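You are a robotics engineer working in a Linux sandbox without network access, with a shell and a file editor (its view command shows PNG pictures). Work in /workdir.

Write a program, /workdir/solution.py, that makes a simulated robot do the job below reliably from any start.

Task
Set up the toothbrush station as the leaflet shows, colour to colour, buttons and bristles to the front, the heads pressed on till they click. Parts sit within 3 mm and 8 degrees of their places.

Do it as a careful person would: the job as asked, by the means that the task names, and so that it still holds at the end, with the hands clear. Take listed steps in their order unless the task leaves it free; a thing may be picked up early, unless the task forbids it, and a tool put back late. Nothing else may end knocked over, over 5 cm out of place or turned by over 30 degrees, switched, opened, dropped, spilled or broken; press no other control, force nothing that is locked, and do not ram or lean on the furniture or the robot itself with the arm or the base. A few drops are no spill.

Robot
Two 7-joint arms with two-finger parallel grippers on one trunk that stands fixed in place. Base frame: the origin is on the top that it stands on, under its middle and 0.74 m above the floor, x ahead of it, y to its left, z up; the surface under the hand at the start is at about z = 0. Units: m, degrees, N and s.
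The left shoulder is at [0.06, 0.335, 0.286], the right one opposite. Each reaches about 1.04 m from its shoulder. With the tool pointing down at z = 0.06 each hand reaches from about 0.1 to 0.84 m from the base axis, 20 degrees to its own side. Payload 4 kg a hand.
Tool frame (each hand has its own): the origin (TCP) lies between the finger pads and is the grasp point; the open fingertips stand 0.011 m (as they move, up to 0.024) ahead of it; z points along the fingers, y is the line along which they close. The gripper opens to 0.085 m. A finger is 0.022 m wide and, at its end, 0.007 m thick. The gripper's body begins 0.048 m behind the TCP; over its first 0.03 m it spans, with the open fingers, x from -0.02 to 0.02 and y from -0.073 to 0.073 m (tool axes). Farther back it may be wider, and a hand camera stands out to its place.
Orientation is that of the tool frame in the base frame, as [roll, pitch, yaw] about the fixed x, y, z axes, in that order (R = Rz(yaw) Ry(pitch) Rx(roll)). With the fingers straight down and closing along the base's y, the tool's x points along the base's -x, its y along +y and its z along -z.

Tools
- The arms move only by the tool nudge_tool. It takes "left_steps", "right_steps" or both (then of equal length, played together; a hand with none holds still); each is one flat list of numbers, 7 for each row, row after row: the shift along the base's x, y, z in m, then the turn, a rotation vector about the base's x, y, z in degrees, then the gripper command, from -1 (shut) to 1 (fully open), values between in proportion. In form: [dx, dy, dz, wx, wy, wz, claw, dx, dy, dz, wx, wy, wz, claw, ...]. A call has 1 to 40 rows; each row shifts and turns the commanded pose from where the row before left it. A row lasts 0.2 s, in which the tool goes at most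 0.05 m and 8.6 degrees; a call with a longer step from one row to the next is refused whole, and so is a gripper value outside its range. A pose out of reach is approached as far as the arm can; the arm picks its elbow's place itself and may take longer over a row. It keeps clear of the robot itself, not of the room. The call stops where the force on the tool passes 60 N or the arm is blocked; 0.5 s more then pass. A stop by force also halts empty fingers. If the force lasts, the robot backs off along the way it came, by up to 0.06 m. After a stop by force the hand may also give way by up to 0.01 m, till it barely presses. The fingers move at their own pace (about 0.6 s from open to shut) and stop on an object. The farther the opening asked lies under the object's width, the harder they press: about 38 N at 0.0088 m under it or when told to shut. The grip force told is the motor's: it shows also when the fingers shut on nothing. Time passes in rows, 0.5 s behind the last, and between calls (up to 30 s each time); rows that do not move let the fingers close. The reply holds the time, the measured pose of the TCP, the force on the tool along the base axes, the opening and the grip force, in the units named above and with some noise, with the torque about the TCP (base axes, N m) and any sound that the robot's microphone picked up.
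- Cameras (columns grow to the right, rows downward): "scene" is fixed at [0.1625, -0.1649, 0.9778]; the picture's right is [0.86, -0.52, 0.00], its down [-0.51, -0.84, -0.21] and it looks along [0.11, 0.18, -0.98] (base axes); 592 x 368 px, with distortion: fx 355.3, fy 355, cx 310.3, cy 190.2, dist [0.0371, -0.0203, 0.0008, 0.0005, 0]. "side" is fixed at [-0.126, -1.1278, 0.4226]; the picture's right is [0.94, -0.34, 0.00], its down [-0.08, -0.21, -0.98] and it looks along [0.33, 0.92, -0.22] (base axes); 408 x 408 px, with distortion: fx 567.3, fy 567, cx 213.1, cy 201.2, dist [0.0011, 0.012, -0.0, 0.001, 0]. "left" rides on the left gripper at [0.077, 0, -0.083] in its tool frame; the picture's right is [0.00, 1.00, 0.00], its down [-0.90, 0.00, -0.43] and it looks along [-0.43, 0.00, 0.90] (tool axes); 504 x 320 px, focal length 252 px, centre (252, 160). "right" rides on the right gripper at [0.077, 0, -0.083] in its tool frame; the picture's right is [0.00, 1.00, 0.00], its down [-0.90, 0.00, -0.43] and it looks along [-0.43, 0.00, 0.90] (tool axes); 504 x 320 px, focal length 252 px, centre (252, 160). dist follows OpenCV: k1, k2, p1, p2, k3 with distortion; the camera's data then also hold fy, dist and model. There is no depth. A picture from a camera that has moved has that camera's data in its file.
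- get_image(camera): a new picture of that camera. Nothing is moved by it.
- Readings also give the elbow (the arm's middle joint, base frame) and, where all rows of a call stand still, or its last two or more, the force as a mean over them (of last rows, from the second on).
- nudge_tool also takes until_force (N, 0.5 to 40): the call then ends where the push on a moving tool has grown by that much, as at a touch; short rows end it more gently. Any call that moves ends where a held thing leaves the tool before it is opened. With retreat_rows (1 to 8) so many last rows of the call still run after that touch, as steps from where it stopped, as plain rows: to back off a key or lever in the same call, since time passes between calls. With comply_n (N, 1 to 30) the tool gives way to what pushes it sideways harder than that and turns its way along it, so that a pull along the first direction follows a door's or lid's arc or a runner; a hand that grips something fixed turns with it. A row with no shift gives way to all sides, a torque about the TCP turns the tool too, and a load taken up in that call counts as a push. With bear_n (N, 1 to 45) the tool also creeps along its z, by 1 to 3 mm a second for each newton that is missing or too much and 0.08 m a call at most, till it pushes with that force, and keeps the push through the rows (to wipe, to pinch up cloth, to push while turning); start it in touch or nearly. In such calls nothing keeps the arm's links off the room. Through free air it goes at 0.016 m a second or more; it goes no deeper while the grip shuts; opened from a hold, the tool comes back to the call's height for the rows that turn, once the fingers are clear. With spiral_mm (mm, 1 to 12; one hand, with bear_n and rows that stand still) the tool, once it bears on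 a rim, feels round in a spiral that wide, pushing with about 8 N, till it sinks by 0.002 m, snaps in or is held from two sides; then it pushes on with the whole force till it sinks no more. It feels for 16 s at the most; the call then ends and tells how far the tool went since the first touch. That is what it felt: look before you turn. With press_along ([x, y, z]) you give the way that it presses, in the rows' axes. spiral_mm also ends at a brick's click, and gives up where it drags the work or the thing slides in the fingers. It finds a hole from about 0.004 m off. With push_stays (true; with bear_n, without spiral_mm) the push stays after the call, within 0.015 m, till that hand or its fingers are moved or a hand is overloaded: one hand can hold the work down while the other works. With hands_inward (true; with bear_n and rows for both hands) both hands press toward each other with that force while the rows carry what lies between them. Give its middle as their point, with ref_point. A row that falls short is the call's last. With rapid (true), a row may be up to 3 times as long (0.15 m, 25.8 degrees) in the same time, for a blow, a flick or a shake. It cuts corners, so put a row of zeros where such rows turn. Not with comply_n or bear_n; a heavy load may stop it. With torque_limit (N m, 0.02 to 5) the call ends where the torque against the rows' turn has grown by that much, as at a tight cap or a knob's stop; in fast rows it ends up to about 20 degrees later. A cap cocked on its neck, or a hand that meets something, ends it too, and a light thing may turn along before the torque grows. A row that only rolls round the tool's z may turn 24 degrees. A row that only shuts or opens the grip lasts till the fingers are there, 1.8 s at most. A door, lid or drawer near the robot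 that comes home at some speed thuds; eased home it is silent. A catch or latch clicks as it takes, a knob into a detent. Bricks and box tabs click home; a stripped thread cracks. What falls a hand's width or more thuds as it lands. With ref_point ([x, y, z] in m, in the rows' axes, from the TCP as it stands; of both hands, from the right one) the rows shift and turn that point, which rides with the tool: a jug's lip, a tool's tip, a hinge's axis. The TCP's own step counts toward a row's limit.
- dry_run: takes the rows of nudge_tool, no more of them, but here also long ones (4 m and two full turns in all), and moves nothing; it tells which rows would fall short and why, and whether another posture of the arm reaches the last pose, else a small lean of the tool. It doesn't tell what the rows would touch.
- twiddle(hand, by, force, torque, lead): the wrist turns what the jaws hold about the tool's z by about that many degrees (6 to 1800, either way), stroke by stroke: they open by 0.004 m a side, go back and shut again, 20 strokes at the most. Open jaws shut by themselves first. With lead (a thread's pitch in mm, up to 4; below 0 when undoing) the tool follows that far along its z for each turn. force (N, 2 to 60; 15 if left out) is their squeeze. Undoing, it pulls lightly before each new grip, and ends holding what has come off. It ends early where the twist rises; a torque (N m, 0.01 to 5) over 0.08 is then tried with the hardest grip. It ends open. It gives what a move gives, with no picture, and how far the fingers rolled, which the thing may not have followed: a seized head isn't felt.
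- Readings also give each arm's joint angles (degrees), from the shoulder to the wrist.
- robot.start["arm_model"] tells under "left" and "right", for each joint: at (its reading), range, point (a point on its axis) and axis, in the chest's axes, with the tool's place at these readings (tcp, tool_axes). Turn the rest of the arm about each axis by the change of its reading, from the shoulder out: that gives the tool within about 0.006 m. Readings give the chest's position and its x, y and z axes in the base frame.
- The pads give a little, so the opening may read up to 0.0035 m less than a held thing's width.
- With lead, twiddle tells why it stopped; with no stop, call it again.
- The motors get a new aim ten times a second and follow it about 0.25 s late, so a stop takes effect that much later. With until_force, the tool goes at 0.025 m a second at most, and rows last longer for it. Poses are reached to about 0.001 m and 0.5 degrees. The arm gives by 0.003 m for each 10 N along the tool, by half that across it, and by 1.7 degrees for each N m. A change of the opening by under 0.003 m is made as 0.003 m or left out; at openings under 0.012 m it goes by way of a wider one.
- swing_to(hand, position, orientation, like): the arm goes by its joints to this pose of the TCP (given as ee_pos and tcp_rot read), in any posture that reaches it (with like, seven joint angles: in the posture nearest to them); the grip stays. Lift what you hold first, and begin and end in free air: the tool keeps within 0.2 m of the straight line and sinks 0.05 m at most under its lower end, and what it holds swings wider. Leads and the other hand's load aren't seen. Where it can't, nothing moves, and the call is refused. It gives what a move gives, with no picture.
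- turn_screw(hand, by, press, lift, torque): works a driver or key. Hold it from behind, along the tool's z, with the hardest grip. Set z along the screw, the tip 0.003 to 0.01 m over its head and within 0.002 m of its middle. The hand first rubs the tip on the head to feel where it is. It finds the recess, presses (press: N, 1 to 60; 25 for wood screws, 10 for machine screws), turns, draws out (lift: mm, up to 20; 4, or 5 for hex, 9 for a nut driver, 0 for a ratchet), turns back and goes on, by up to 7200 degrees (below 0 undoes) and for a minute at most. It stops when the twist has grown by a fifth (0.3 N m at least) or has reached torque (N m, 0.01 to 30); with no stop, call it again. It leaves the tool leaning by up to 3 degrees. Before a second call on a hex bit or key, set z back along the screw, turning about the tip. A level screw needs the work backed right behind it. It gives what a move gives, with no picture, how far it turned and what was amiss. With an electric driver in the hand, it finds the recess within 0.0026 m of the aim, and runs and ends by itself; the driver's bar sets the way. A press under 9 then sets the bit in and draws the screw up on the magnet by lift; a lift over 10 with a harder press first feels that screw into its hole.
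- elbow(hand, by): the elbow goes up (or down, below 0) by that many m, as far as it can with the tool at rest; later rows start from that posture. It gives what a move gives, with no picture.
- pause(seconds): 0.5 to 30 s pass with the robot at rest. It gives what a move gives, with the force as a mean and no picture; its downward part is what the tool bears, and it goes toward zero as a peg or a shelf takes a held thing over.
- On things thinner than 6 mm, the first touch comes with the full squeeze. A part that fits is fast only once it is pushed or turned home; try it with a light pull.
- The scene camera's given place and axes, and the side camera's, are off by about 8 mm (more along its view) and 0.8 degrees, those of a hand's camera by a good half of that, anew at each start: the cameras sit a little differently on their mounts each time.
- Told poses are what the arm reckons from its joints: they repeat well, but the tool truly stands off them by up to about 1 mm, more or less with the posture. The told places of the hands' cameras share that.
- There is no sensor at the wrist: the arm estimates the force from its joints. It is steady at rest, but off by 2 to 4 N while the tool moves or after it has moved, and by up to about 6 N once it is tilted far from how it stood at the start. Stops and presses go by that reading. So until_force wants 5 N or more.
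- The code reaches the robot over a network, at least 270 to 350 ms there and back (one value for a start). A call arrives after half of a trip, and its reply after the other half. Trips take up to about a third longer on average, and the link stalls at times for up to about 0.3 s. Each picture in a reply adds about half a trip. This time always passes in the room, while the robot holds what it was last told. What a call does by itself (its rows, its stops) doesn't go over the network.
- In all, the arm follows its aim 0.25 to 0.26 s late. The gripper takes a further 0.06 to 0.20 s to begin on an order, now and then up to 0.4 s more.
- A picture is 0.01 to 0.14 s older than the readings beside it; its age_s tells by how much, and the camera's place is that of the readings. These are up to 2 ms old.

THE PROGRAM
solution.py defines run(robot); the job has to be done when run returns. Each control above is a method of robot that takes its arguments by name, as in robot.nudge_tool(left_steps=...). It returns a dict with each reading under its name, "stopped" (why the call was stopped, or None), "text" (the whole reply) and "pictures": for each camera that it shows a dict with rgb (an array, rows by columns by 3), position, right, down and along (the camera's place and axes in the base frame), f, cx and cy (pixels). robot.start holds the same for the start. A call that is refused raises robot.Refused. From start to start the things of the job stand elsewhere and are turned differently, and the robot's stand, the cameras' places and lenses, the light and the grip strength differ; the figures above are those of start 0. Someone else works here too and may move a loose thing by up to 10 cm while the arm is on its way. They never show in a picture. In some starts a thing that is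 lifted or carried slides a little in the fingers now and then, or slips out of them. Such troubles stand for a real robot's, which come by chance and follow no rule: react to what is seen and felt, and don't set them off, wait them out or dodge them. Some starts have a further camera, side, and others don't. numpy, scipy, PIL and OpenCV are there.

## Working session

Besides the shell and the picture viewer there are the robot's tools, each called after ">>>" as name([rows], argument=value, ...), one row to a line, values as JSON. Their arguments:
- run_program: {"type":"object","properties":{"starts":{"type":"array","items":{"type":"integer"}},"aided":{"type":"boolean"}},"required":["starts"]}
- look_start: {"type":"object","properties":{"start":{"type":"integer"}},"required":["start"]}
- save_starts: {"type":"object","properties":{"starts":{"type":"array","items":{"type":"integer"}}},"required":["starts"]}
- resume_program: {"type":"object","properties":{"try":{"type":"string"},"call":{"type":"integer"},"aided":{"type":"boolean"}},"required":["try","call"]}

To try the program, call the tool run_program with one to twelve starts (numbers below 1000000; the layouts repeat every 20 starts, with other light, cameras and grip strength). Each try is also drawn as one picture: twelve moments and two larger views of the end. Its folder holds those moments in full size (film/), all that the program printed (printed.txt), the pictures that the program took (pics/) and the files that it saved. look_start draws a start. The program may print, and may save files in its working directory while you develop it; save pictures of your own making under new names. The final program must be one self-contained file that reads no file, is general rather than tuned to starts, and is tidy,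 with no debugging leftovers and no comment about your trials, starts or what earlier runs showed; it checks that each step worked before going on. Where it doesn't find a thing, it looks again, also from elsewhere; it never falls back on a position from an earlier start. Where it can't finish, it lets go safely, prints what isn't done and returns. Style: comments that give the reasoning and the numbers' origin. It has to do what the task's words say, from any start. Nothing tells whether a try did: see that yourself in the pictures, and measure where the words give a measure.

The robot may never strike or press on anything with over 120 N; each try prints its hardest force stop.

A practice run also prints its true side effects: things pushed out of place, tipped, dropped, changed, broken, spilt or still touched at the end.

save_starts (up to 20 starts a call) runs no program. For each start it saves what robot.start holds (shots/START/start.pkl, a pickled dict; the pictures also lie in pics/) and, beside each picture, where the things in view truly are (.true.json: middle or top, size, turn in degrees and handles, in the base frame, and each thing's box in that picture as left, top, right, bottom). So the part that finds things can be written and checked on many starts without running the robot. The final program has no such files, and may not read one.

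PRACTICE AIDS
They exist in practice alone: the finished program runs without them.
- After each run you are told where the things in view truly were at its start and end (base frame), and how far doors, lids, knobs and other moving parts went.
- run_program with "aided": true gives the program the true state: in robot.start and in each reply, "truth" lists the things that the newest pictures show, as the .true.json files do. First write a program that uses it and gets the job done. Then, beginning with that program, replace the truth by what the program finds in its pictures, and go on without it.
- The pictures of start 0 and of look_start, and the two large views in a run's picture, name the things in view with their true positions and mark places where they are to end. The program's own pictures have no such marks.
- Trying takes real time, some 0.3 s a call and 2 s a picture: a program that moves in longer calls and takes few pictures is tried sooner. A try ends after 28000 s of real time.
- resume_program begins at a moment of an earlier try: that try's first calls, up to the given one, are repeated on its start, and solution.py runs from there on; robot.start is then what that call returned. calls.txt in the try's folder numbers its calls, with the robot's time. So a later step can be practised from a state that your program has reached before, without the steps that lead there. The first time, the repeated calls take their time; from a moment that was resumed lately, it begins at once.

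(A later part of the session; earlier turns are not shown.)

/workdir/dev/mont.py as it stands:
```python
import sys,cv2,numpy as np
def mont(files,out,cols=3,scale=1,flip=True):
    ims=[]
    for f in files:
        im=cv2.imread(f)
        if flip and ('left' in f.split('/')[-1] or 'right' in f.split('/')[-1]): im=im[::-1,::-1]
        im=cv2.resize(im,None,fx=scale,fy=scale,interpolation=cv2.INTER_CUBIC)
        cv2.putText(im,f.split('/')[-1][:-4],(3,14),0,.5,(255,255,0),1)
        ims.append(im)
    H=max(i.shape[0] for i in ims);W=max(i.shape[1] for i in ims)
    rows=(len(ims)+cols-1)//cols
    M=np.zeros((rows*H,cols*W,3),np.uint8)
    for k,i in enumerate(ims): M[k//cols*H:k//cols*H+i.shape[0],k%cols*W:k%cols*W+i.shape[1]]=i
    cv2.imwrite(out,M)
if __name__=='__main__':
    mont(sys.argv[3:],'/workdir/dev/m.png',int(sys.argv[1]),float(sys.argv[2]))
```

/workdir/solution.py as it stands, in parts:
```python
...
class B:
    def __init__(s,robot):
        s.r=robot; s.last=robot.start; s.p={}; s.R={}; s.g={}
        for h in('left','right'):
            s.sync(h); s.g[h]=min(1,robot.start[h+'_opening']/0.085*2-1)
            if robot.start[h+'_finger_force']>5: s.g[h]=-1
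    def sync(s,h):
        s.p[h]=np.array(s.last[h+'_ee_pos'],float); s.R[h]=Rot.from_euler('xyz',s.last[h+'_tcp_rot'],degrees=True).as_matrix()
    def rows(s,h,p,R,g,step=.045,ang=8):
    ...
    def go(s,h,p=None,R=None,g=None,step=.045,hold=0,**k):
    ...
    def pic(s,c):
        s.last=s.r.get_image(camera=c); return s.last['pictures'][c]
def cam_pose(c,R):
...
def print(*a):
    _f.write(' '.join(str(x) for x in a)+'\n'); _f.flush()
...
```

View /workdir/dev/m.png

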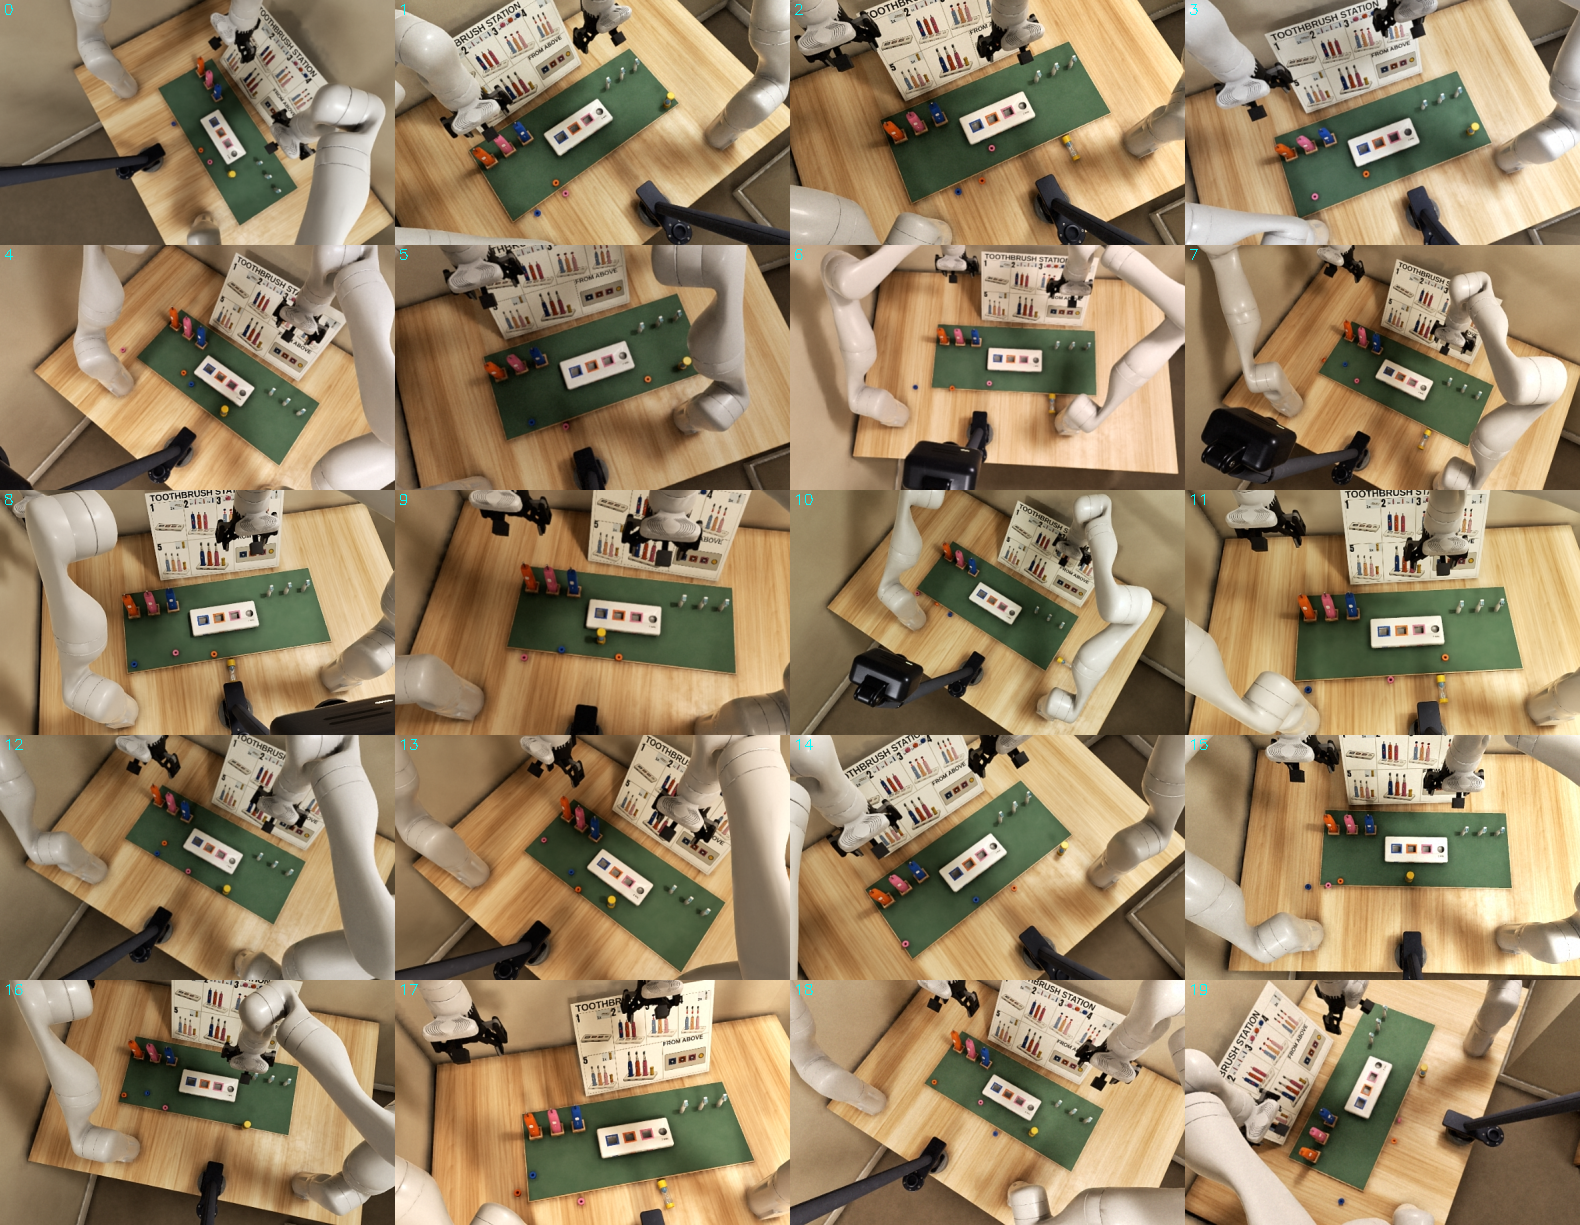

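```bash
mkdir -p /workdir/src && cd /workdir && cat > src/a_head.py <<'E'
"""Set up the toothbrush station: handles, rings, heads (pressed till they click), sand timer.

Everything is found with the two hand cameras.  They are first calibrated on the station's
coloured socket frames.  Each part is then located by fitting its outline to colour evidence in
several pictures, and a grasp is chosen that is free of collisions both where the part lies and
where it has to go.  A part that cannot go there in one grasp is first stood up or laid out on a
free spot.  Every step ends with a look, and what is not in its place is done again.

Units are m, degrees and N.  The kit's measures were taken from calibrated close-up pictures,
the gripper's from its data sheet.
"""
import cv2
import numpy as np
from scipy.ndimage import map_coordinates, maximum_filter1d
from scipy.optimize import least_squares
from scipy.spatial.transform import Rotation

E
cat > src/b_hand.py <<'E'
# ---------------------------------------------------------------------------------------------
# Poses
# ---------------------------------------------------------------------------------------------
UP = np.array([0.0, 0.0, 1.0])
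DOWN = np.diag([-1.0, 1.0, -1.0])  # fingers down, closing along y, camera on the robot's side


def turn(vector):
    """Rotation matrices from rotation vectors in degrees."""
    return Rotation.from_rotvec(np.array(vector, float), degrees=True).as_matrix()


def turn_z(angle):
    return turn(np.multiply.outer(angle, UP))


def angle_between(a, b):
    return np.degrees(np.arccos(np.clip(np.sum(a * b, axis=-1), -1, 1)))


def upright_turn(axis):
    """Rotation vector of the shortest turn that takes the vertical to this axis."""
    about = np.cross(UP, axis) + [1e-9, 0, 0]
    return about / np.linalg.norm(about, axis=-1, keepdims=True) * angle_between(axis, UP)[..., None]


def frame(place, axes=np.eye(3)):
    """Homogeneous transforms (also many at once)."""
    shape = np.broadcast_shapes(np.shape(place)[:-1], np.shape(axes)[:-2])
    result = np.zeros(shape + (4, 4))
    result[..., :3, :3], result[..., :3, 3], result[..., 3, 3] = axes, place, 1
    return result


def carry(pose, points):
    """Points (n x 3) given in a frame, in the frame's parent."""
    return points @ np.swapaxes(pose[..., :3, :3], -1, -2) + pose[..., None, :3, 3]


def raised(pose, height):
    return frame(height * UP) @ pose


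def tool_pose(place, yaw=0.0, lean=(0.0, 0.0)):
    """The tool turned by yaw from DOWN, then leaning by a rotation vector about x and y."""
    return frame(place, turn([*lean, 0]) @ turn_z(yaw) @ DOWN)


# ---------------------------------------------------------------------------------------------
# The gripper (tool frame)
# ---------------------------------------------------------------------------------------------
FULL_OPENING = 0.085
PAD_HALF_WIDTH, PAD_LENGTH = 0.011, 0.0375
CAMERA_PLACE = np.array([0.077, 0.0, -0.083])
CAMERA_ALONG = np.array([-0.43, 0.0, 0.90])
WRIST_BACK, UPPER_ARM, FOREARM = 0.31, 0.421, 0.314  # from the arm model


def fingertip(opening):
    """How far the fingertips stand ahead of the TCP: they swing on 57.5 mm links."""
    return np.sqrt(0.0575 ** 2 - (opening / 2 - 0.0057) ** 2) - 0.033


def box_corners(x, y, z):
    return np.array([[a, b, c] for a in x for b in y for c in z], float)


def finger_blocks(opening):
    """Both fingers as convex blocks, each a pair of rectangles (x range, y range, z)."""
    inner, tip = opening / 2, fingertip(opening)
    pad, link = (-PAD_HALF_WIDTH, PAD_HALF_WIDTH), (-0.0195, 0.0195)
    blocks = [
        [(pad, (inner, inner + 0.007), tip), (pad, (inner, inner + 0.013), tip - 0.006)],
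        [(pad, (inner, inner + 0.013), tip - 0.006), (pad, (inner, inner + 0.014), tip - 0.034)],
        [((-0.0135, 0.0135), (inner + 0.002, inner + 0.016), tip - 0.034),
         ((-0.0135, 0.0135), (inner + 0.002, inner + 0.030), tip - 0.051)],
        [((-0.0135, 0.0135), (inner + 0.015, inner + 0.030), tip - 0.051),
         ((-0.0135, 0.0135), (0.040, 0.073), -0.076)],
        [(link, (inner + 0.002, inner + 0.014), tip - 0.038), (link, (0.006, 0.020), -0.075)],
    ]
    return blocks + [[(x, (-y[1], -y[0]), z) for x, y, z in block] for block in blocks]


# ---------------------------------------------------------------------------------------------
# One arm with its gripper and camera
# ---------------------------------------------------------------------------------------------
class Hand:
    """Paths are interpolated in (x, y, z, lean about x, lean about y, yaw).  The yaw is kept
    within the turn that the last joint has, so a path never crosses that joint's end."""

    def __init__(self, robot, name):
        self.robot, self.name = robot, name
        self.side = 1 if name == 'left' else -1
        self.shoulder = np.array([0.06, 0.335 * self.side, 0.286])
        self.park = tool_pose([0.34, 0.37 * self.side, 0.34])
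        self.mount = np.zeros(6)  # the camera's shift (m) and turn (rad) from its told place
        self.white = None  # the colour that this camera gives the station
        self.take_reply(robot.start)
        self.aim = self.pose  # the commanded pose, to which rows are relative
        self.jaws = FULL_OPENING  # the commanded opening

    def take_reply(self, reply):
        axes = Rotation.from_euler('xyz', reply[self.name + '_tcp_rot'], degrees=True).as_matrix()
        self.pose = frame(reply[self.name + '_ee_pos'], axes)
        self.opening = reply[self.name + '_opening']
        self.squeeze = reply[self.name + '_finger_force']
        self.force = np.array(reply[self.name + '_force'], float)
        self.elbow = np.array(reply[self.name + '_elbow'], float)
        self.stopped = reply.get('stopped')
        self.heard = ' '.join(line for line in reply.get('text', '').splitlines() if 'heard' in line)

    def coordinates(self, pose):
        lean = upright_turn(-pose[..., :3, 2])
        level = turn(-lean) @ pose[..., :3, :3] @ DOWN
        yaw = np.degrees(np.arctan2(level[..., 1, 0], level[..., 0, 0]))
        yaw = self.side * ((self.side * yaw + 40) % 360 - 40)
        return np.concatenate([pose[..., :3, 3], lean[..., :2], yaw[..., None]], axis=-1)

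    def between(self, start, end, step, angle):
        """Poses from just after start to end, at most a step (m) and an angle apart."""
        a, b = self.coordinates(start), self.coordinates(end)
        swing = np.linalg.norm(b[3:5] - a[3:5]) + abs(b[5] - a[5])
        count = int(max(1, np.ceil(np.linalg.norm(b[:3] - a[:3]) / step), np.ceil(swing / angle)))
        q = np.linspace(a, b, count + 1)[1:]
        return frame(q[:, :3], turn(np.c_[q[:, 3:5], np.zeros(count)]) @ turn_z(q[:, 5]) @ DOWN)

    def rows(self, path, step, angle):
        rows, last = [], self.aim
        for target in path:
            for pose in self.between(last, target, step, angle):
                spin = Rotation.from_matrix(pose[:3, :3] @ last[:3, :3].T).as_rotvec(degrees=True)
                rows.append([*(pose[:3, 3] - last[:3, 3]), *spin, 2 * self.jaws / FULL_OPENING - 1])
                last = pose
        return rows

    def steps(self, rows):
        return {self.name + '_steps': [float(value) for row in rows for value in row]}

    def move(self, *path, step=0.04, rest=0, **options):
        """Go through these poses; False if a touch or anything else ended the move."""
        path = list(path) + [path[-1]] * rest
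        rows = self.rows(path, step, 8)
        for first in range(0, len(rows), 40):
            self.take_reply(self.robot.nudge_tool(**self.steps(rows[first:first + 40]), **options))
            if self.stopped:
                self.aim = self.pose
                return False
        self.aim = self.pose if 'bear_n' in options else path[-1]
        return True

    def miss(self, target):
        return np.linalg.norm(self.pose[:3, 3] - target[:3, 3])

    def trim(self, target, tolerance=0.0004):
        """In free air: take out what joint friction has left of a move."""
        for _ in range(2):
            if self.miss(target) > tolerance:
                self.aim = self.pose
                self.move(target)
        self.aim = target if self.miss(target) < 0.003 else self.pose

    def set_jaws(self, opening):
        self.jaws = float(np.clip(opening, 0, FULL_OPENING))
        self.move(self.aim, rest=2)

    def can_follow(self, path):
        rows = self.rows(path, 0.3, 60)
        try:
            return 'every row is in reach' in self.robot.dry_run(**self.steps(rows[:40]))['text']
        except self.robot.Refused:
            return False

    def spans(self, poses):
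        """A quick test of reach for many poses, with the elbow up.  The elbow joint ends at 145
        degrees and the wrist joint at 117; some degrees of both are kept in reserve."""
        along = poses[..., :3, 2]
        reach = poses[..., :3, 3] - WRIST_BACK * along - self.shoulder
        length = np.linalg.norm(reach, axis=-1, keepdims=True)
        line = reach / length
        above = UP - line * line[..., 2:]
        above /= np.linalg.norm(above, axis=-1, keepdims=True)
        part = np.clip((FOREARM ** 2 + length ** 2 - UPPER_ARM ** 2) / (2 * FOREARM * length), -1, 1)
        forearm = line * part - above * np.sqrt(1 - part ** 2)
        return (length[..., 0] > 0.26) & (length[..., 0] < 0.72) & (angle_between(forearm, along) < 112)

    def straighten(self, pose):
        """Swing to a pose in the posture with the elbow up, which has most room in its joints."""
        angles = Rotation.from_matrix(pose[:3, :3]).as_euler('xyz', degrees=True)
        try:
            self.take_reply(self.robot.swing_to(
                hand=self.name, position=pose[:3, 3].tolist(), orientation=angles.tolist(),
                like=[0, 10, -30, 100, 10, 70, 150]))
            self.aim = self.pose
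        except self.robot.Refused:
            self.move(pose)

    def picture(self):
        self.move(self.aim)  # a still row: the picture may be 0.14 s older than its readings
        return View(self, self.robot.get_image(camera=self.name)['pictures'][self.name])


def looking_at(point, distance, yaw=0.0, lean=(0.0, 0.0)):
    """The tool pose that has this point in the middle of the hand camera's picture."""
    axes = tool_pose(point, yaw, lean)[:3, :3]
    return frame(point - axes @ (CAMERA_PLACE + distance * CAMERA_ALONG), axes)


E
cat > dev/p1.py <<'E'
import pickle
class View:
    def __init__(s,hand,pic):
        s.d=dict(pic=pic,hand=hand.name,pose=hand.pose.copy(),opening=hand.opening)
def run(robot):
    log=open('log.txt','w'); T={}
    L,R=Hand(robot,'left'),Hand(robot,'right'); out=[]
    def note(r):
        for t in r.get('truth',[]): T[(t['name'],round(t['centre'][1],2) if 'head' in t['name'] else 0)]=t
    note(robot.start)
    def shot(h,p,tag,via=None):
        ok=h.can_follow([p]); h.move(*([via] if via is not None else []),p); v=h.picture(); v.d['tag']=tag; out.append(v.d)
        print(tag,h.name,ok,round(h.miss(p),4),h.stopped,h.elbow,robot.pause(seconds=.5)[h.name+'_joint angles'],file=log)
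    for h in (L,R):
        p=h.aim.copy(); p[2,3]=max(p[2,3],.34); h.move(p); h.straighten(h.park)
    S=np.array([t for t in T.values() if 'station' in t['name']][0]['centre'])+[0,0,.012]
    for h in (L,R):
        s=h.side
        for y in (.3,.08): shot(h,looking_at(np.array([.25,s*y,0]),.43,0,(0,25)),'survey')
        for dy,d,yaw,lean in ((.07,.27,12,(0,10)),(-.08,.30,25,(0,0)),(0,.29,110,(0,0)),(0,.29,200,(0,0))):
            shot(h,looking_at(S+[0,s*dy,0],d,s*yaw,lean),'cal')
        h.move(raised(h.aim,.08),h.park)
    for t in T.values():
        if not any(k in t['name'] for k in('ring','timer','pink brush h','head')): continue
        c=np.array(t['centre']); h=L if c[1]>0 else R
        if 'head' in t['name'] and abs(c[1]-S[1]+.225)>.02: continue
        top=c+[0,0,.04 if 'handle' in t['name'] else 0]
        for dy in(-.06,.06):
            for lean in (0,15,30,45):
                p=looking_at(top+[0,dy,0],.21,0,(0,lean))
                if h.spans(p): break
            hi=p.copy(); hi[2,3]=.3
            shot(h,p,t['name'],hi if dy<0 else None)
        hi=h.aim.copy(); hi[2,3]=.3; h.move(hi,h.park)
    pickle.dump(dict(views=out,truth=list(T.values())),open('data.pkl','wb'))
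E
cat src/a_head.py src/b_hand.py dev/p1.py > solution.py; python3 -c "import solution"
```

```text
(no output)
```

>>> run_program(starts=[3,7,8,10,12,19,26,31], aided=true)

```text
start 3: the program ran to its end; ended at 181 s after 132 calls; force stops 0; side effects: none; picture: runs/011_start3/film.png
truly, at the start (base frame, m): blue brush handle middle [0.32, 0.19, 0.084], turned -90.0 degrees; blue brush ring middle [0.098, 0.399, 0.005], turned -4.0 degrees; orange brush handle middle [0.32, 0.32, 0.084], turned -90.0 degrees; orange brush ring middle [0.175, 0.118, 0.014], turned 105.0 degrees; pink brush handle middle [0.32, 0.255, 0.084], turned -90.0 degrees; pink brush ring middle [0.167, 0.289, 0.014], turned 171.0 degrees; sand timer middle [0.181, -0.245, 0.047], turned -173.0 degrees; sonic brush head middle [0.312, -0.135, 0.044], turned -90.0 degrees; sonic brush head middle [0.312, -0.195, 0.044], turned -90.0 degrees; sonic brush head middle [0.312, -0.255, 0.044], turned -90.0 degrees; toothbrush leaflet middle [0.534, 0.024, 0.133], turned -90.0 degrees; toothbrush station middle [0.25, 0.03, 0.021], turned -90.0 degrees; green work board middle [0.26, 0.03, 0.012], turned -90.0 degrees
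truly, at the end (base frame, m): blue brush handle middle [0.32, 0.19, 0.084], turned -90.0 degrees; blue brush ring middle [0.098, 0.399, 0.005], turned -4.0 degrees; orange brush handle middle [0.32, 0.32, 0.084], turned -90.0 degrees; orange brush ring middle [0.175, 0.118, 0.014], turned 105.0 degrees; pink brush handle middle [0.32, 0.255, 0.084], turned -90.0 degrees; pink brush ring middle [0.167, 0.289, 0.014], turned 171.0 degrees; sand timer middle [0.181, -0.245, 0.047], turned -173.0 degrees; sonic brush head middle [0.312, -0.135, 0.044], turned -90.0 degrees; sonic brush head middle [0.312, -0.195, 0.044], turned -90.0 degrees; sonic brush head middle [0.312, -0.255, 0.044], turned -90.0 degrees

start 7: the program ran to its end; ended at 181 s after 132 calls; force stops 0; side effects: none; picture: runs/011_start7/film.png
truly, at the start (base frame, m): blue brush handle middle [0.42, 0.14, 0.084], turned -90.0 degrees; blue brush ring middle [0.303, 0.226, 0.014], turned 28.0 degrees; orange brush handle middle [0.42, 0.27, 0.084], turned -90.0 degrees; orange brush ring middle [0.281, 0.316, 0.01], turned 116.0 degrees; pink brush handle middle [0.42, 0.205, 0.084], turned -90.0 degrees; pink brush ring middle [0.261, 0.147, 0.014], turned -15.0 degrees; sand timer middle [0.172, -0.194, 0.012], turned 90.0 degrees; sonic brush head middle [0.412, -0.185, 0.044], turned -90.0 degrees; sonic brush head middle [0.412, -0.245, 0.044], turned -90.0 degrees; sonic brush head middle [0.412, -0.305, 0.044], turned -90.0 degrees; toothbrush station middle [0.35, -0.02, 0.021], turned -90.0 degrees; toothbrush leaflet middle [0.636, -0.022, 0.133], turned -89.0 degrees; green work board middle [0.36, -0.02, 0.012], turned -90.0 degrees
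truly, at the end (base frame, m): blue brush handle middle [0.42, 0.14, 0.084], turned -90.0 degrees; blue brush ring middle [0.303, 0.226, 0.014], turned 28.0 degrees; orange brush handle middle [0.42, 0.27, 0.084], turned -90.0 degrees; orange brush ring middle [0.281, 0.316, 0.01], turned 116.0 degrees; pink brush handle middle [0.42, 0.205, 0.084], turned -90.0 degrees; pink brush ring middle [0.261, 0.147, 0.014], turned -15.0 degrees; sand timer middle [0.172, -0.194, 0.012], turned 90.0 degrees; sonic brush head middle [0.412, -0.185, 0.044], turned -90.0 degrees; sonic brush head middle [0.412, -0.245, 0.044], turned -90.0 degrees; sonic brush head middle [0.412, -0.305, 0.044], turned -90.0 degrees

start 8: the program ran to its end; ended at 205 s after 132 calls; force stops 0; side effects: none; picture: runs/011_start8/film.png
truly, at the start (base frame, m): blue brush handle middle [0.37, 0.14, 0.084], turned -90.0 degrees; blue brush ring middle [0.195, 0.284, 0.014], turned 14.0 degrees; orange brush handle middle [0.37, 0.27, 0.084], turned -90.0 degrees; orange brush ring middle [0.187, 0.032, 0.014], turned -7.0 degrees; pink brush handle middle [0.37, 0.205, 0.084], turned -90.0 degrees; pink brush ring middle [0.211, 0.151, 0.014], turned 102.0 degrees; sand timer middle [0.122, -0.015, 0.012], turned 86.0 degrees; sonic brush head middle [0.362, -0.185, 0.044], turned -90.0 degrees; sonic brush head middle [0.362, -0.245, 0.044], turned -90.0 degrees; sonic brush head middle [0.362, -0.305, 0.044], turned -90.0 degrees; toothbrush leaflet middle [0.573, -0.041, 0.133], turned -92.0 degrees; toothbrush station middle [0.3, -0.02, 0.021], turned -90.0 degrees; green work board middle [0.31, -0.02, 0.012], turned -90.0 degrees
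truly, at the end (base frame, m): blue brush handle middle [0.37, 0.14, 0.084], turned -90.0 degrees; blue brush ring middle [0.195, 0.284, 0.014], turned 14.0 degrees; orange brush handle middle [0.37, 0.27, 0.084], turned -90.0 degrees; orange brush ring middle [0.187, 0.032, 0.014], turned -7.0 degrees; pink brush handle middle [0.37, 0.205, 0.084], turned -90.0 degrees; pink brush ring middle [0.211, 0.151, 0.014], turned 102.0 degrees; sand timer middle [0.122, -0.015, 0.012], turned 86.0 degrees; sonic brush head middle [0.362, -0.185, 0.044], turned -90.0 degrees; sonic brush head middle [0.362, -0.245, 0.044], turned -90.0 degrees; sonic brush head middle [0.362, -0.305, 0.044], turned -90.0 degrees

start 10: the program ran to its end; ended at 201 s after 132 calls; force stops 0; side effects: none; picture: runs/011_start10/film.png
truly, at the start (base frame, m): blue brush handle middle [0.37, 0.24, 0.084], turned -90.0 degrees; blue brush ring middle [0.156, 0.217, 0.005], turned 86.0 degrees; orange brush handle middle [0.37, 0.37, 0.084], turned -90.0 degrees; orange brush ring middle [0.162, 0.291, 0.009], turned -87.0 degrees; pink brush handle middle [0.37, 0.305, 0.084], turned -90.0 degrees; pink brush ring middle [0.157, 0.39, 0.005], turned -62.0 degrees; sand timer middle [0.244, -0.301, 0.012], turned 1.0 degrees; sonic brush head middle [0.362, -0.085, 0.044], turned -90.0 degrees; sonic brush head middle [0.362, -0.145, 0.044], turned -90.0 degrees; sonic brush head middle [0.362, -0.205, 0.044], turned -90.0 degrees; toothbrush leaflet middle [0.579, -0.021, 0.133], turned -89.0 degrees; toothbrush station middle [0.3, 0.08, 0.021], turned -90.0 degrees; green work board middle [0.31, 0.08, 0.012], turned -90.0 degrees
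truly, at the end (base frame, m): blue brush handle middle [0.37, 0.24, 0.084], turned -90.0 degrees; blue brush ring middle [0.156, 0.217, 0.005], turned 86.0 degrees; orange brush handle middle [0.37, 0.37, 0.084], turned -90.0 degrees; orange brush ring middle [0.162, 0.291, 0.009], turned -87.0 degrees; pink brush handle middle [0.37, 0.305, 0.084], turned -90.0 degrees; pink brush ring middle [0.157, 0.39, 0.005], turned -62.0 degrees; sand timer middle [0.244, -0.301, 0.012], turned 1.0 degrees; sonic brush head middle [0.362, -0.085, 0.044], turned -90.0 degrees; sonic brush head middle [0.362, -0.145, 0.044], turned -90.0 degrees; sonic brush head middle [0.362, -0.205, 0.044], turned -90.0 degrees; toothbrush station middle [0.3, 0.08, 0.021], turned -90.0 degrees; green work board middle [0.31, 0.08, 0.012], turned -90.0 degrees

start 12: the program ran to its end; ended at 180 s after 132 calls; force stops 0; side effects: none; picture: runs/011_start12/film.png
truly, at the start (base frame, m): blue brush handle middle [0.42, 0.14, 0.084], turned -90.0 degrees; blue brush ring middle [0.235, 0.161, 0.014], turned -130.0 degrees; orange brush handle middle [0.42, 0.27, 0.084], turned -90.0 degrees; orange brush ring middle [0.284, 0.159, 0.014], turned -61.0 degrees; pink brush handle middle [0.42, 0.205, 0.084], turned -90.0 degrees; pink brush ring middle [0.235, 0.021, 0.014], turned -19.0 degrees; sand timer middle [0.241, -0.139, 0.047], turned -7.0 degrees; sonic brush head middle [0.412, -0.185, 0.044], turned -90.0 degrees; sonic brush head middle [0.412, -0.245, 0.044], turned -90.0 degrees; sonic brush head middle [0.412, -0.305, 0.044], turned -90.0 degrees; toothbrush leaflet middle [0.631, -0.116, 0.133], turned -89.0 degrees; toothbrush station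 middle [0.35, -0.02, 0.021], turned -90.0 degrees; green work board middle [0.36, -0.02, 0.012], turned -90.0 degrees
truly, at the end (base frame, m): blue brush handle middle [0.42, 0.14, 0.084], turned -90.0 degrees; blue brush ring middle [0.235, 0.161, 0.014], turned -130.0 degrees; orange brush handle middle [0.42, 0.27, 0.084], turned -90.0 degrees; orange brush ring middle [0.284, 0.159, 0.014], turned -61.0 degrees; pink brush handle middle [0.42, 0.205, 0.084], turned -90.0 degrees; pink brush ring middle [0.235, 0.021, 0.014], turned -19.0 degrees; sand timer middle [0.241, -0.139, 0.047], turned -7.0 degrees; sonic brush head middle [0.412, -0.185, 0.044], turned -90.0 degrees; sonic brush head middle [0.412, -0.245, 0.044], turned -90.0 degrees; sonic brush head middle [0.412, -0.305, 0.044], turned -90.0 degrees

start 19: the program ran to its end; ended at 200 s after 132 calls; force stops 0; side effects: none; picture: runs/011_start19/film.png
truly, at the start (base frame, m): blue brush handle middle [0.42, 0.14, 0.084], turned -90.0 degrees; blue brush ring middle [0.275, 0.364, 0.005], turned 93.0 degrees; orange brush handle middle [0.42, 0.27, 0.084], turned -90.0 degrees; orange brush ring middle [0.195, 0.119, 0.005], turned -50.0 degrees; pink brush handle middle [0.42, 0.205, 0.084], turned -90.0 degrees; pink brush ring middle [0.206, 0.048, 0.009], turned 96.0 degrees; sand timer middle [0.195, -0.142, 0.038], turned -174.0 degrees; sonic brush head middle [0.412, -0.185, 0.044], turned -90.0 degrees; sonic brush head middle [0.412, -0.245, 0.044], turned -90.0 degrees; sonic brush head middle [0.412, -0.305, 0.044], turned -90.0 degrees; toothbrush station middle [0.35, -0.02, 0.021], turned -90.0 degrees; green work board middle [0.36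, -0.02, 0.012], turned -90.0 degrees; toothbrush leaflet middle [0.638, 0.072, 0.133], turned -88.0 degrees
truly, at the end (base frame, m): blue brush handle middle [0.42, 0.14, 0.084], turned -90.0 degrees; blue brush ring middle [0.275, 0.364, 0.005], turned 93.0 degrees; orange brush handle middle [0.42, 0.27, 0.084], turned -90.0 degrees; orange brush ring middle [0.195, 0.119, 0.005], turned -50.0 degrees; pink brush handle middle [0.42, 0.205, 0.084], turned -90.0 degrees; pink brush ring middle [0.206, 0.048, 0.009], turned 96.0 degrees; sand timer middle [0.195, -0.142, 0.038], turned -174.0 degrees; sonic brush head middle [0.412, -0.185, 0.044], turned -90.0 degrees; sonic brush head middle [0.412, -0.245, 0.044], turned -90.0 degrees; sonic brush head middle [0.412, -0.305, 0.044], turned -90.0 degrees

start 26: the program ran to its end; ended at 186 s after 132 calls; force stops 0; side effects: none; picture: runs/011_start26/film.png
truly, at the start (base frame, m): blue brush handle middle [0.37, 0.04, 0.084], turned -90.0 degrees; blue brush ring middle [0.173, 0.272, 0.005], turned 132.0 degrees; orange brush handle middle [0.37, 0.17, 0.084], turned -90.0 degrees; orange brush ring middle [0.173, 0.123, 0.014], turned 112.0 degrees; pink brush handle middle [0.37, 0.105, 0.084], turned -90.0 degrees; pink brush ring middle [0.2, -0.023, 0.014], turned -53.0 degrees; sand timer middle [0.132, -0.272, 0.012], turned 90.0 degrees; sonic brush head middle [0.362, -0.285, 0.044], turned -90.0 degrees; sonic brush head middle [0.362, -0.345, 0.044], turned -90.0 degrees; sonic brush head middle [0.362, -0.405, 0.044], turned -90.0 degrees; toothbrush leaflet middle [0.568, -0.187, 0.133], turned -91.0 degrees; toothbrush station middle [0.3, -0.12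, 0.021], turned -90.0 degrees; green work board middle [0.31, -0.12, 0.012], turned -90.0 degrees
truly, at the end (base frame, m): blue brush handle middle [0.37, 0.04, 0.084], turned -90.0 degrees; blue brush ring middle [0.173, 0.272, 0.005], turned 132.0 degrees; orange brush handle middle [0.37, 0.17, 0.084], turned -90.0 degrees; orange brush ring middle [0.173, 0.123, 0.014], turned 112.0 degrees; pink brush handle middle [0.37, 0.105, 0.084], turned -90.0 degrees; pink brush ring middle [0.2, -0.023, 0.014], turned -53.0 degrees; sand timer middle [0.132, -0.272, 0.012], turned 90.0 degrees; sonic brush head middle [0.362, -0.285, 0.044], turned -90.0 degrees; sonic brush head middle [0.362, -0.345, 0.044], turned -90.0 degrees; sonic brush head middle [0.362, -0.405, 0.044], turned -90.0 degrees

start 31: the program ran to its end; ended at 189 s after 132 calls; force stops 0; side effects: none; picture: runs/011_start31/film.png
truly, at the start (base frame, m): blue brush handle middle [0.37, 0.19, 0.084], turned -90.0 degrees; blue brush ring middle [0.145, 0.319, 0.005], turned -129.0 degrees; orange brush handle middle [0.37, 0.32, 0.084], turned -90.0 degrees; orange brush ring middle [0.215, -0.076, 0.014], turned -55.0 degrees; pink brush handle middle [0.37, 0.255, 0.084], turned -90.0 degrees; pink brush ring middle [0.16, 0.086, 0.005], turned -87.0 degrees; sand timer middle [0.124, -0.056, 0.012], turned -90.0 degrees; sonic brush head middle [0.362, -0.135, 0.044], turned -90.0 degrees; sonic brush head middle [0.362, -0.195, 0.044], turned -90.0 degrees; sonic brush head middle [0.362, -0.255, 0.044], turned -90.0 degrees; toothbrush leaflet middle [0.581, -0.01, 0.133], turned -90.0 degrees; toothbrush station middle [0.3, 0.03, 0.021],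 turned -90.0 degrees; green work board middle [0.31, 0.03, 0.012], turned -90.0 degrees
truly, at the end (base frame, m): blue brush handle middle [0.37, 0.19, 0.084], turned -90.0 degrees; blue brush ring middle [0.145, 0.319, 0.005], turned -129.0 degrees; orange brush handle middle [0.37, 0.32, 0.084], turned -90.0 degrees; orange brush ring middle [0.215, -0.076, 0.014], turned -55.0 degrees; pink brush handle middle [0.37, 0.255, 0.084], turned -90.0 degrees; pink brush ring middle [0.16, 0.086, 0.005], turned -87.0 degrees; sand timer middle [0.124, -0.056, 0.012], turned -90.0 degrees; sonic brush head middle [0.362, -0.135, 0.044], turned -90.0 degrees; sonic brush head middle [0.362, -0.195, 0.044], turned -90.0 degrees; sonic brush head middle [0.362, -0.255, 0.044], turned -90.0 degrees
```

```bash
cd /workdir; ls runs/011_start3; cat runs/011_start3/log.txt | cut -c1-150 | head -18; cat runs/011_*/log.txt | grep -c False; cat runs/011_*/log.txt | grep False | cut -c1-150 | head; python3 dev/mont.py 4 0.78 $(ls runs/011_start8/pics/*.png | sed -n 5,20p)
```

```text
calls.txt
data.pkl
film
film.png
log.txt
pics
printed.txt
solution.py
survey left True 0.0006 None [0.175  0.5031 0.6521] [-53.2, 30.5, -88.0, 99.9, 15.4, 99.5, 139.7]
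survey left True 0.0004 None [0.29   0.3692 0.6359] [-7.3, 34.5, -72.8, 86.6, 10.5, 93.3, 114.0]
cal left True 0.0004 None [0.2348 0.3529 0.6681] [-4.4, 25.6, -67.0, 115.1, 17.1, 60.5, 97.4]
cal left True 0.0006 None [0.2301 0.216  0.6539] [36.1, 29.8, -51.7, 96.4, 25.5, 66.3, 60.1]
cal left True 0.0005 None [0.1849 0.2429 0.678 ] [37.1, 21.7, -29.8, 101.8, 12.4, 60.1, -1.6]
cal left True 0.0009 None [0.144 0.261 0.692] [42.0, 15.1, -9.7, 108.2, 2.6, 57.0, -73.0]
survey right True 0.0005 None [ 0.1799 -0.504   0.65  ] [-52.3, 30.9, -87.6, 99.6, 15.6, 100.0, 139.4]
survey right True 0.0007 None [ 0.2939 -0.3661  0.6341] [-6.4, 35.1, -72.6, 86.0, 10.7, 94.1, 113.7]
cal right True 0.0004 None [ 0.268  -0.3061  0.6509] [8.9, 30.6, -62.0, 107.2, 19.5, 63.1, 90.0]
cal right True 0.0015 None [ 0.2411 -0.163   0.6269] [44.5, 36.4, -47.8, 84.4, 27.4, 71.8, 59.4]
cal right True 0.001 None [ 0.2008 -0.199   0.6599] [44.8, 27.6, -26.5, 92.1, 13.0, 63.4, -4.7]
cal right True 0.0013 None [ 0.155  -0.2201  0.681 ] [51.2, 20.3, -5.2, 100.3, 1.8, 59.1, -77.1]
blue brush ring left True 0.3106 None [0.117  0.5861 0.615 ] [100.6, -39.3, 59.2, 105.3, 34.3, 96.4, 135.1]
blue brush ring left True 0.3105 None [0.117  0.5861 0.615 ] [100.6, -39.3, 59.3, 107.7, 34.1, 95.9, 134.7]
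orange brush ring left True 0.0008 None [0.0349 0.1952 0.6829] [103.3, 18.5, 43.2, 131.7, -22.3, 36.4, 136.5]
orange brush ring left True 0.0007 None [0.1111 0.2119 0.687 ] [70.0, 17.2, 43.3, 137.4, -26.3, 47.1, 174.3]
pink brush handle left True 0.0008 None [0.0691 0.3179 0.7061] [88.6, 1.1, 63.1, 121.7, -1.9, 57.8, 155.5]
pink brush handle left True 0.0008 None [0.0561 0.4221 0.696 ] [81.7, -13.5, 68.6, 126.1, 13.9, 59.7, 159.2]
2
sand timer right False 0.0022 None [ 0.0901 -0.327   0.706 ] [16.8, 3.9, 10.0, 139.4, -2.2, 51.6, 174.9]
sand timer right False 0.0054 None [ 0.2521 -0.333   0.6599] [175.3, -28.0, 98.2, 143.1, 42.7, 41.3, 69.1]
```

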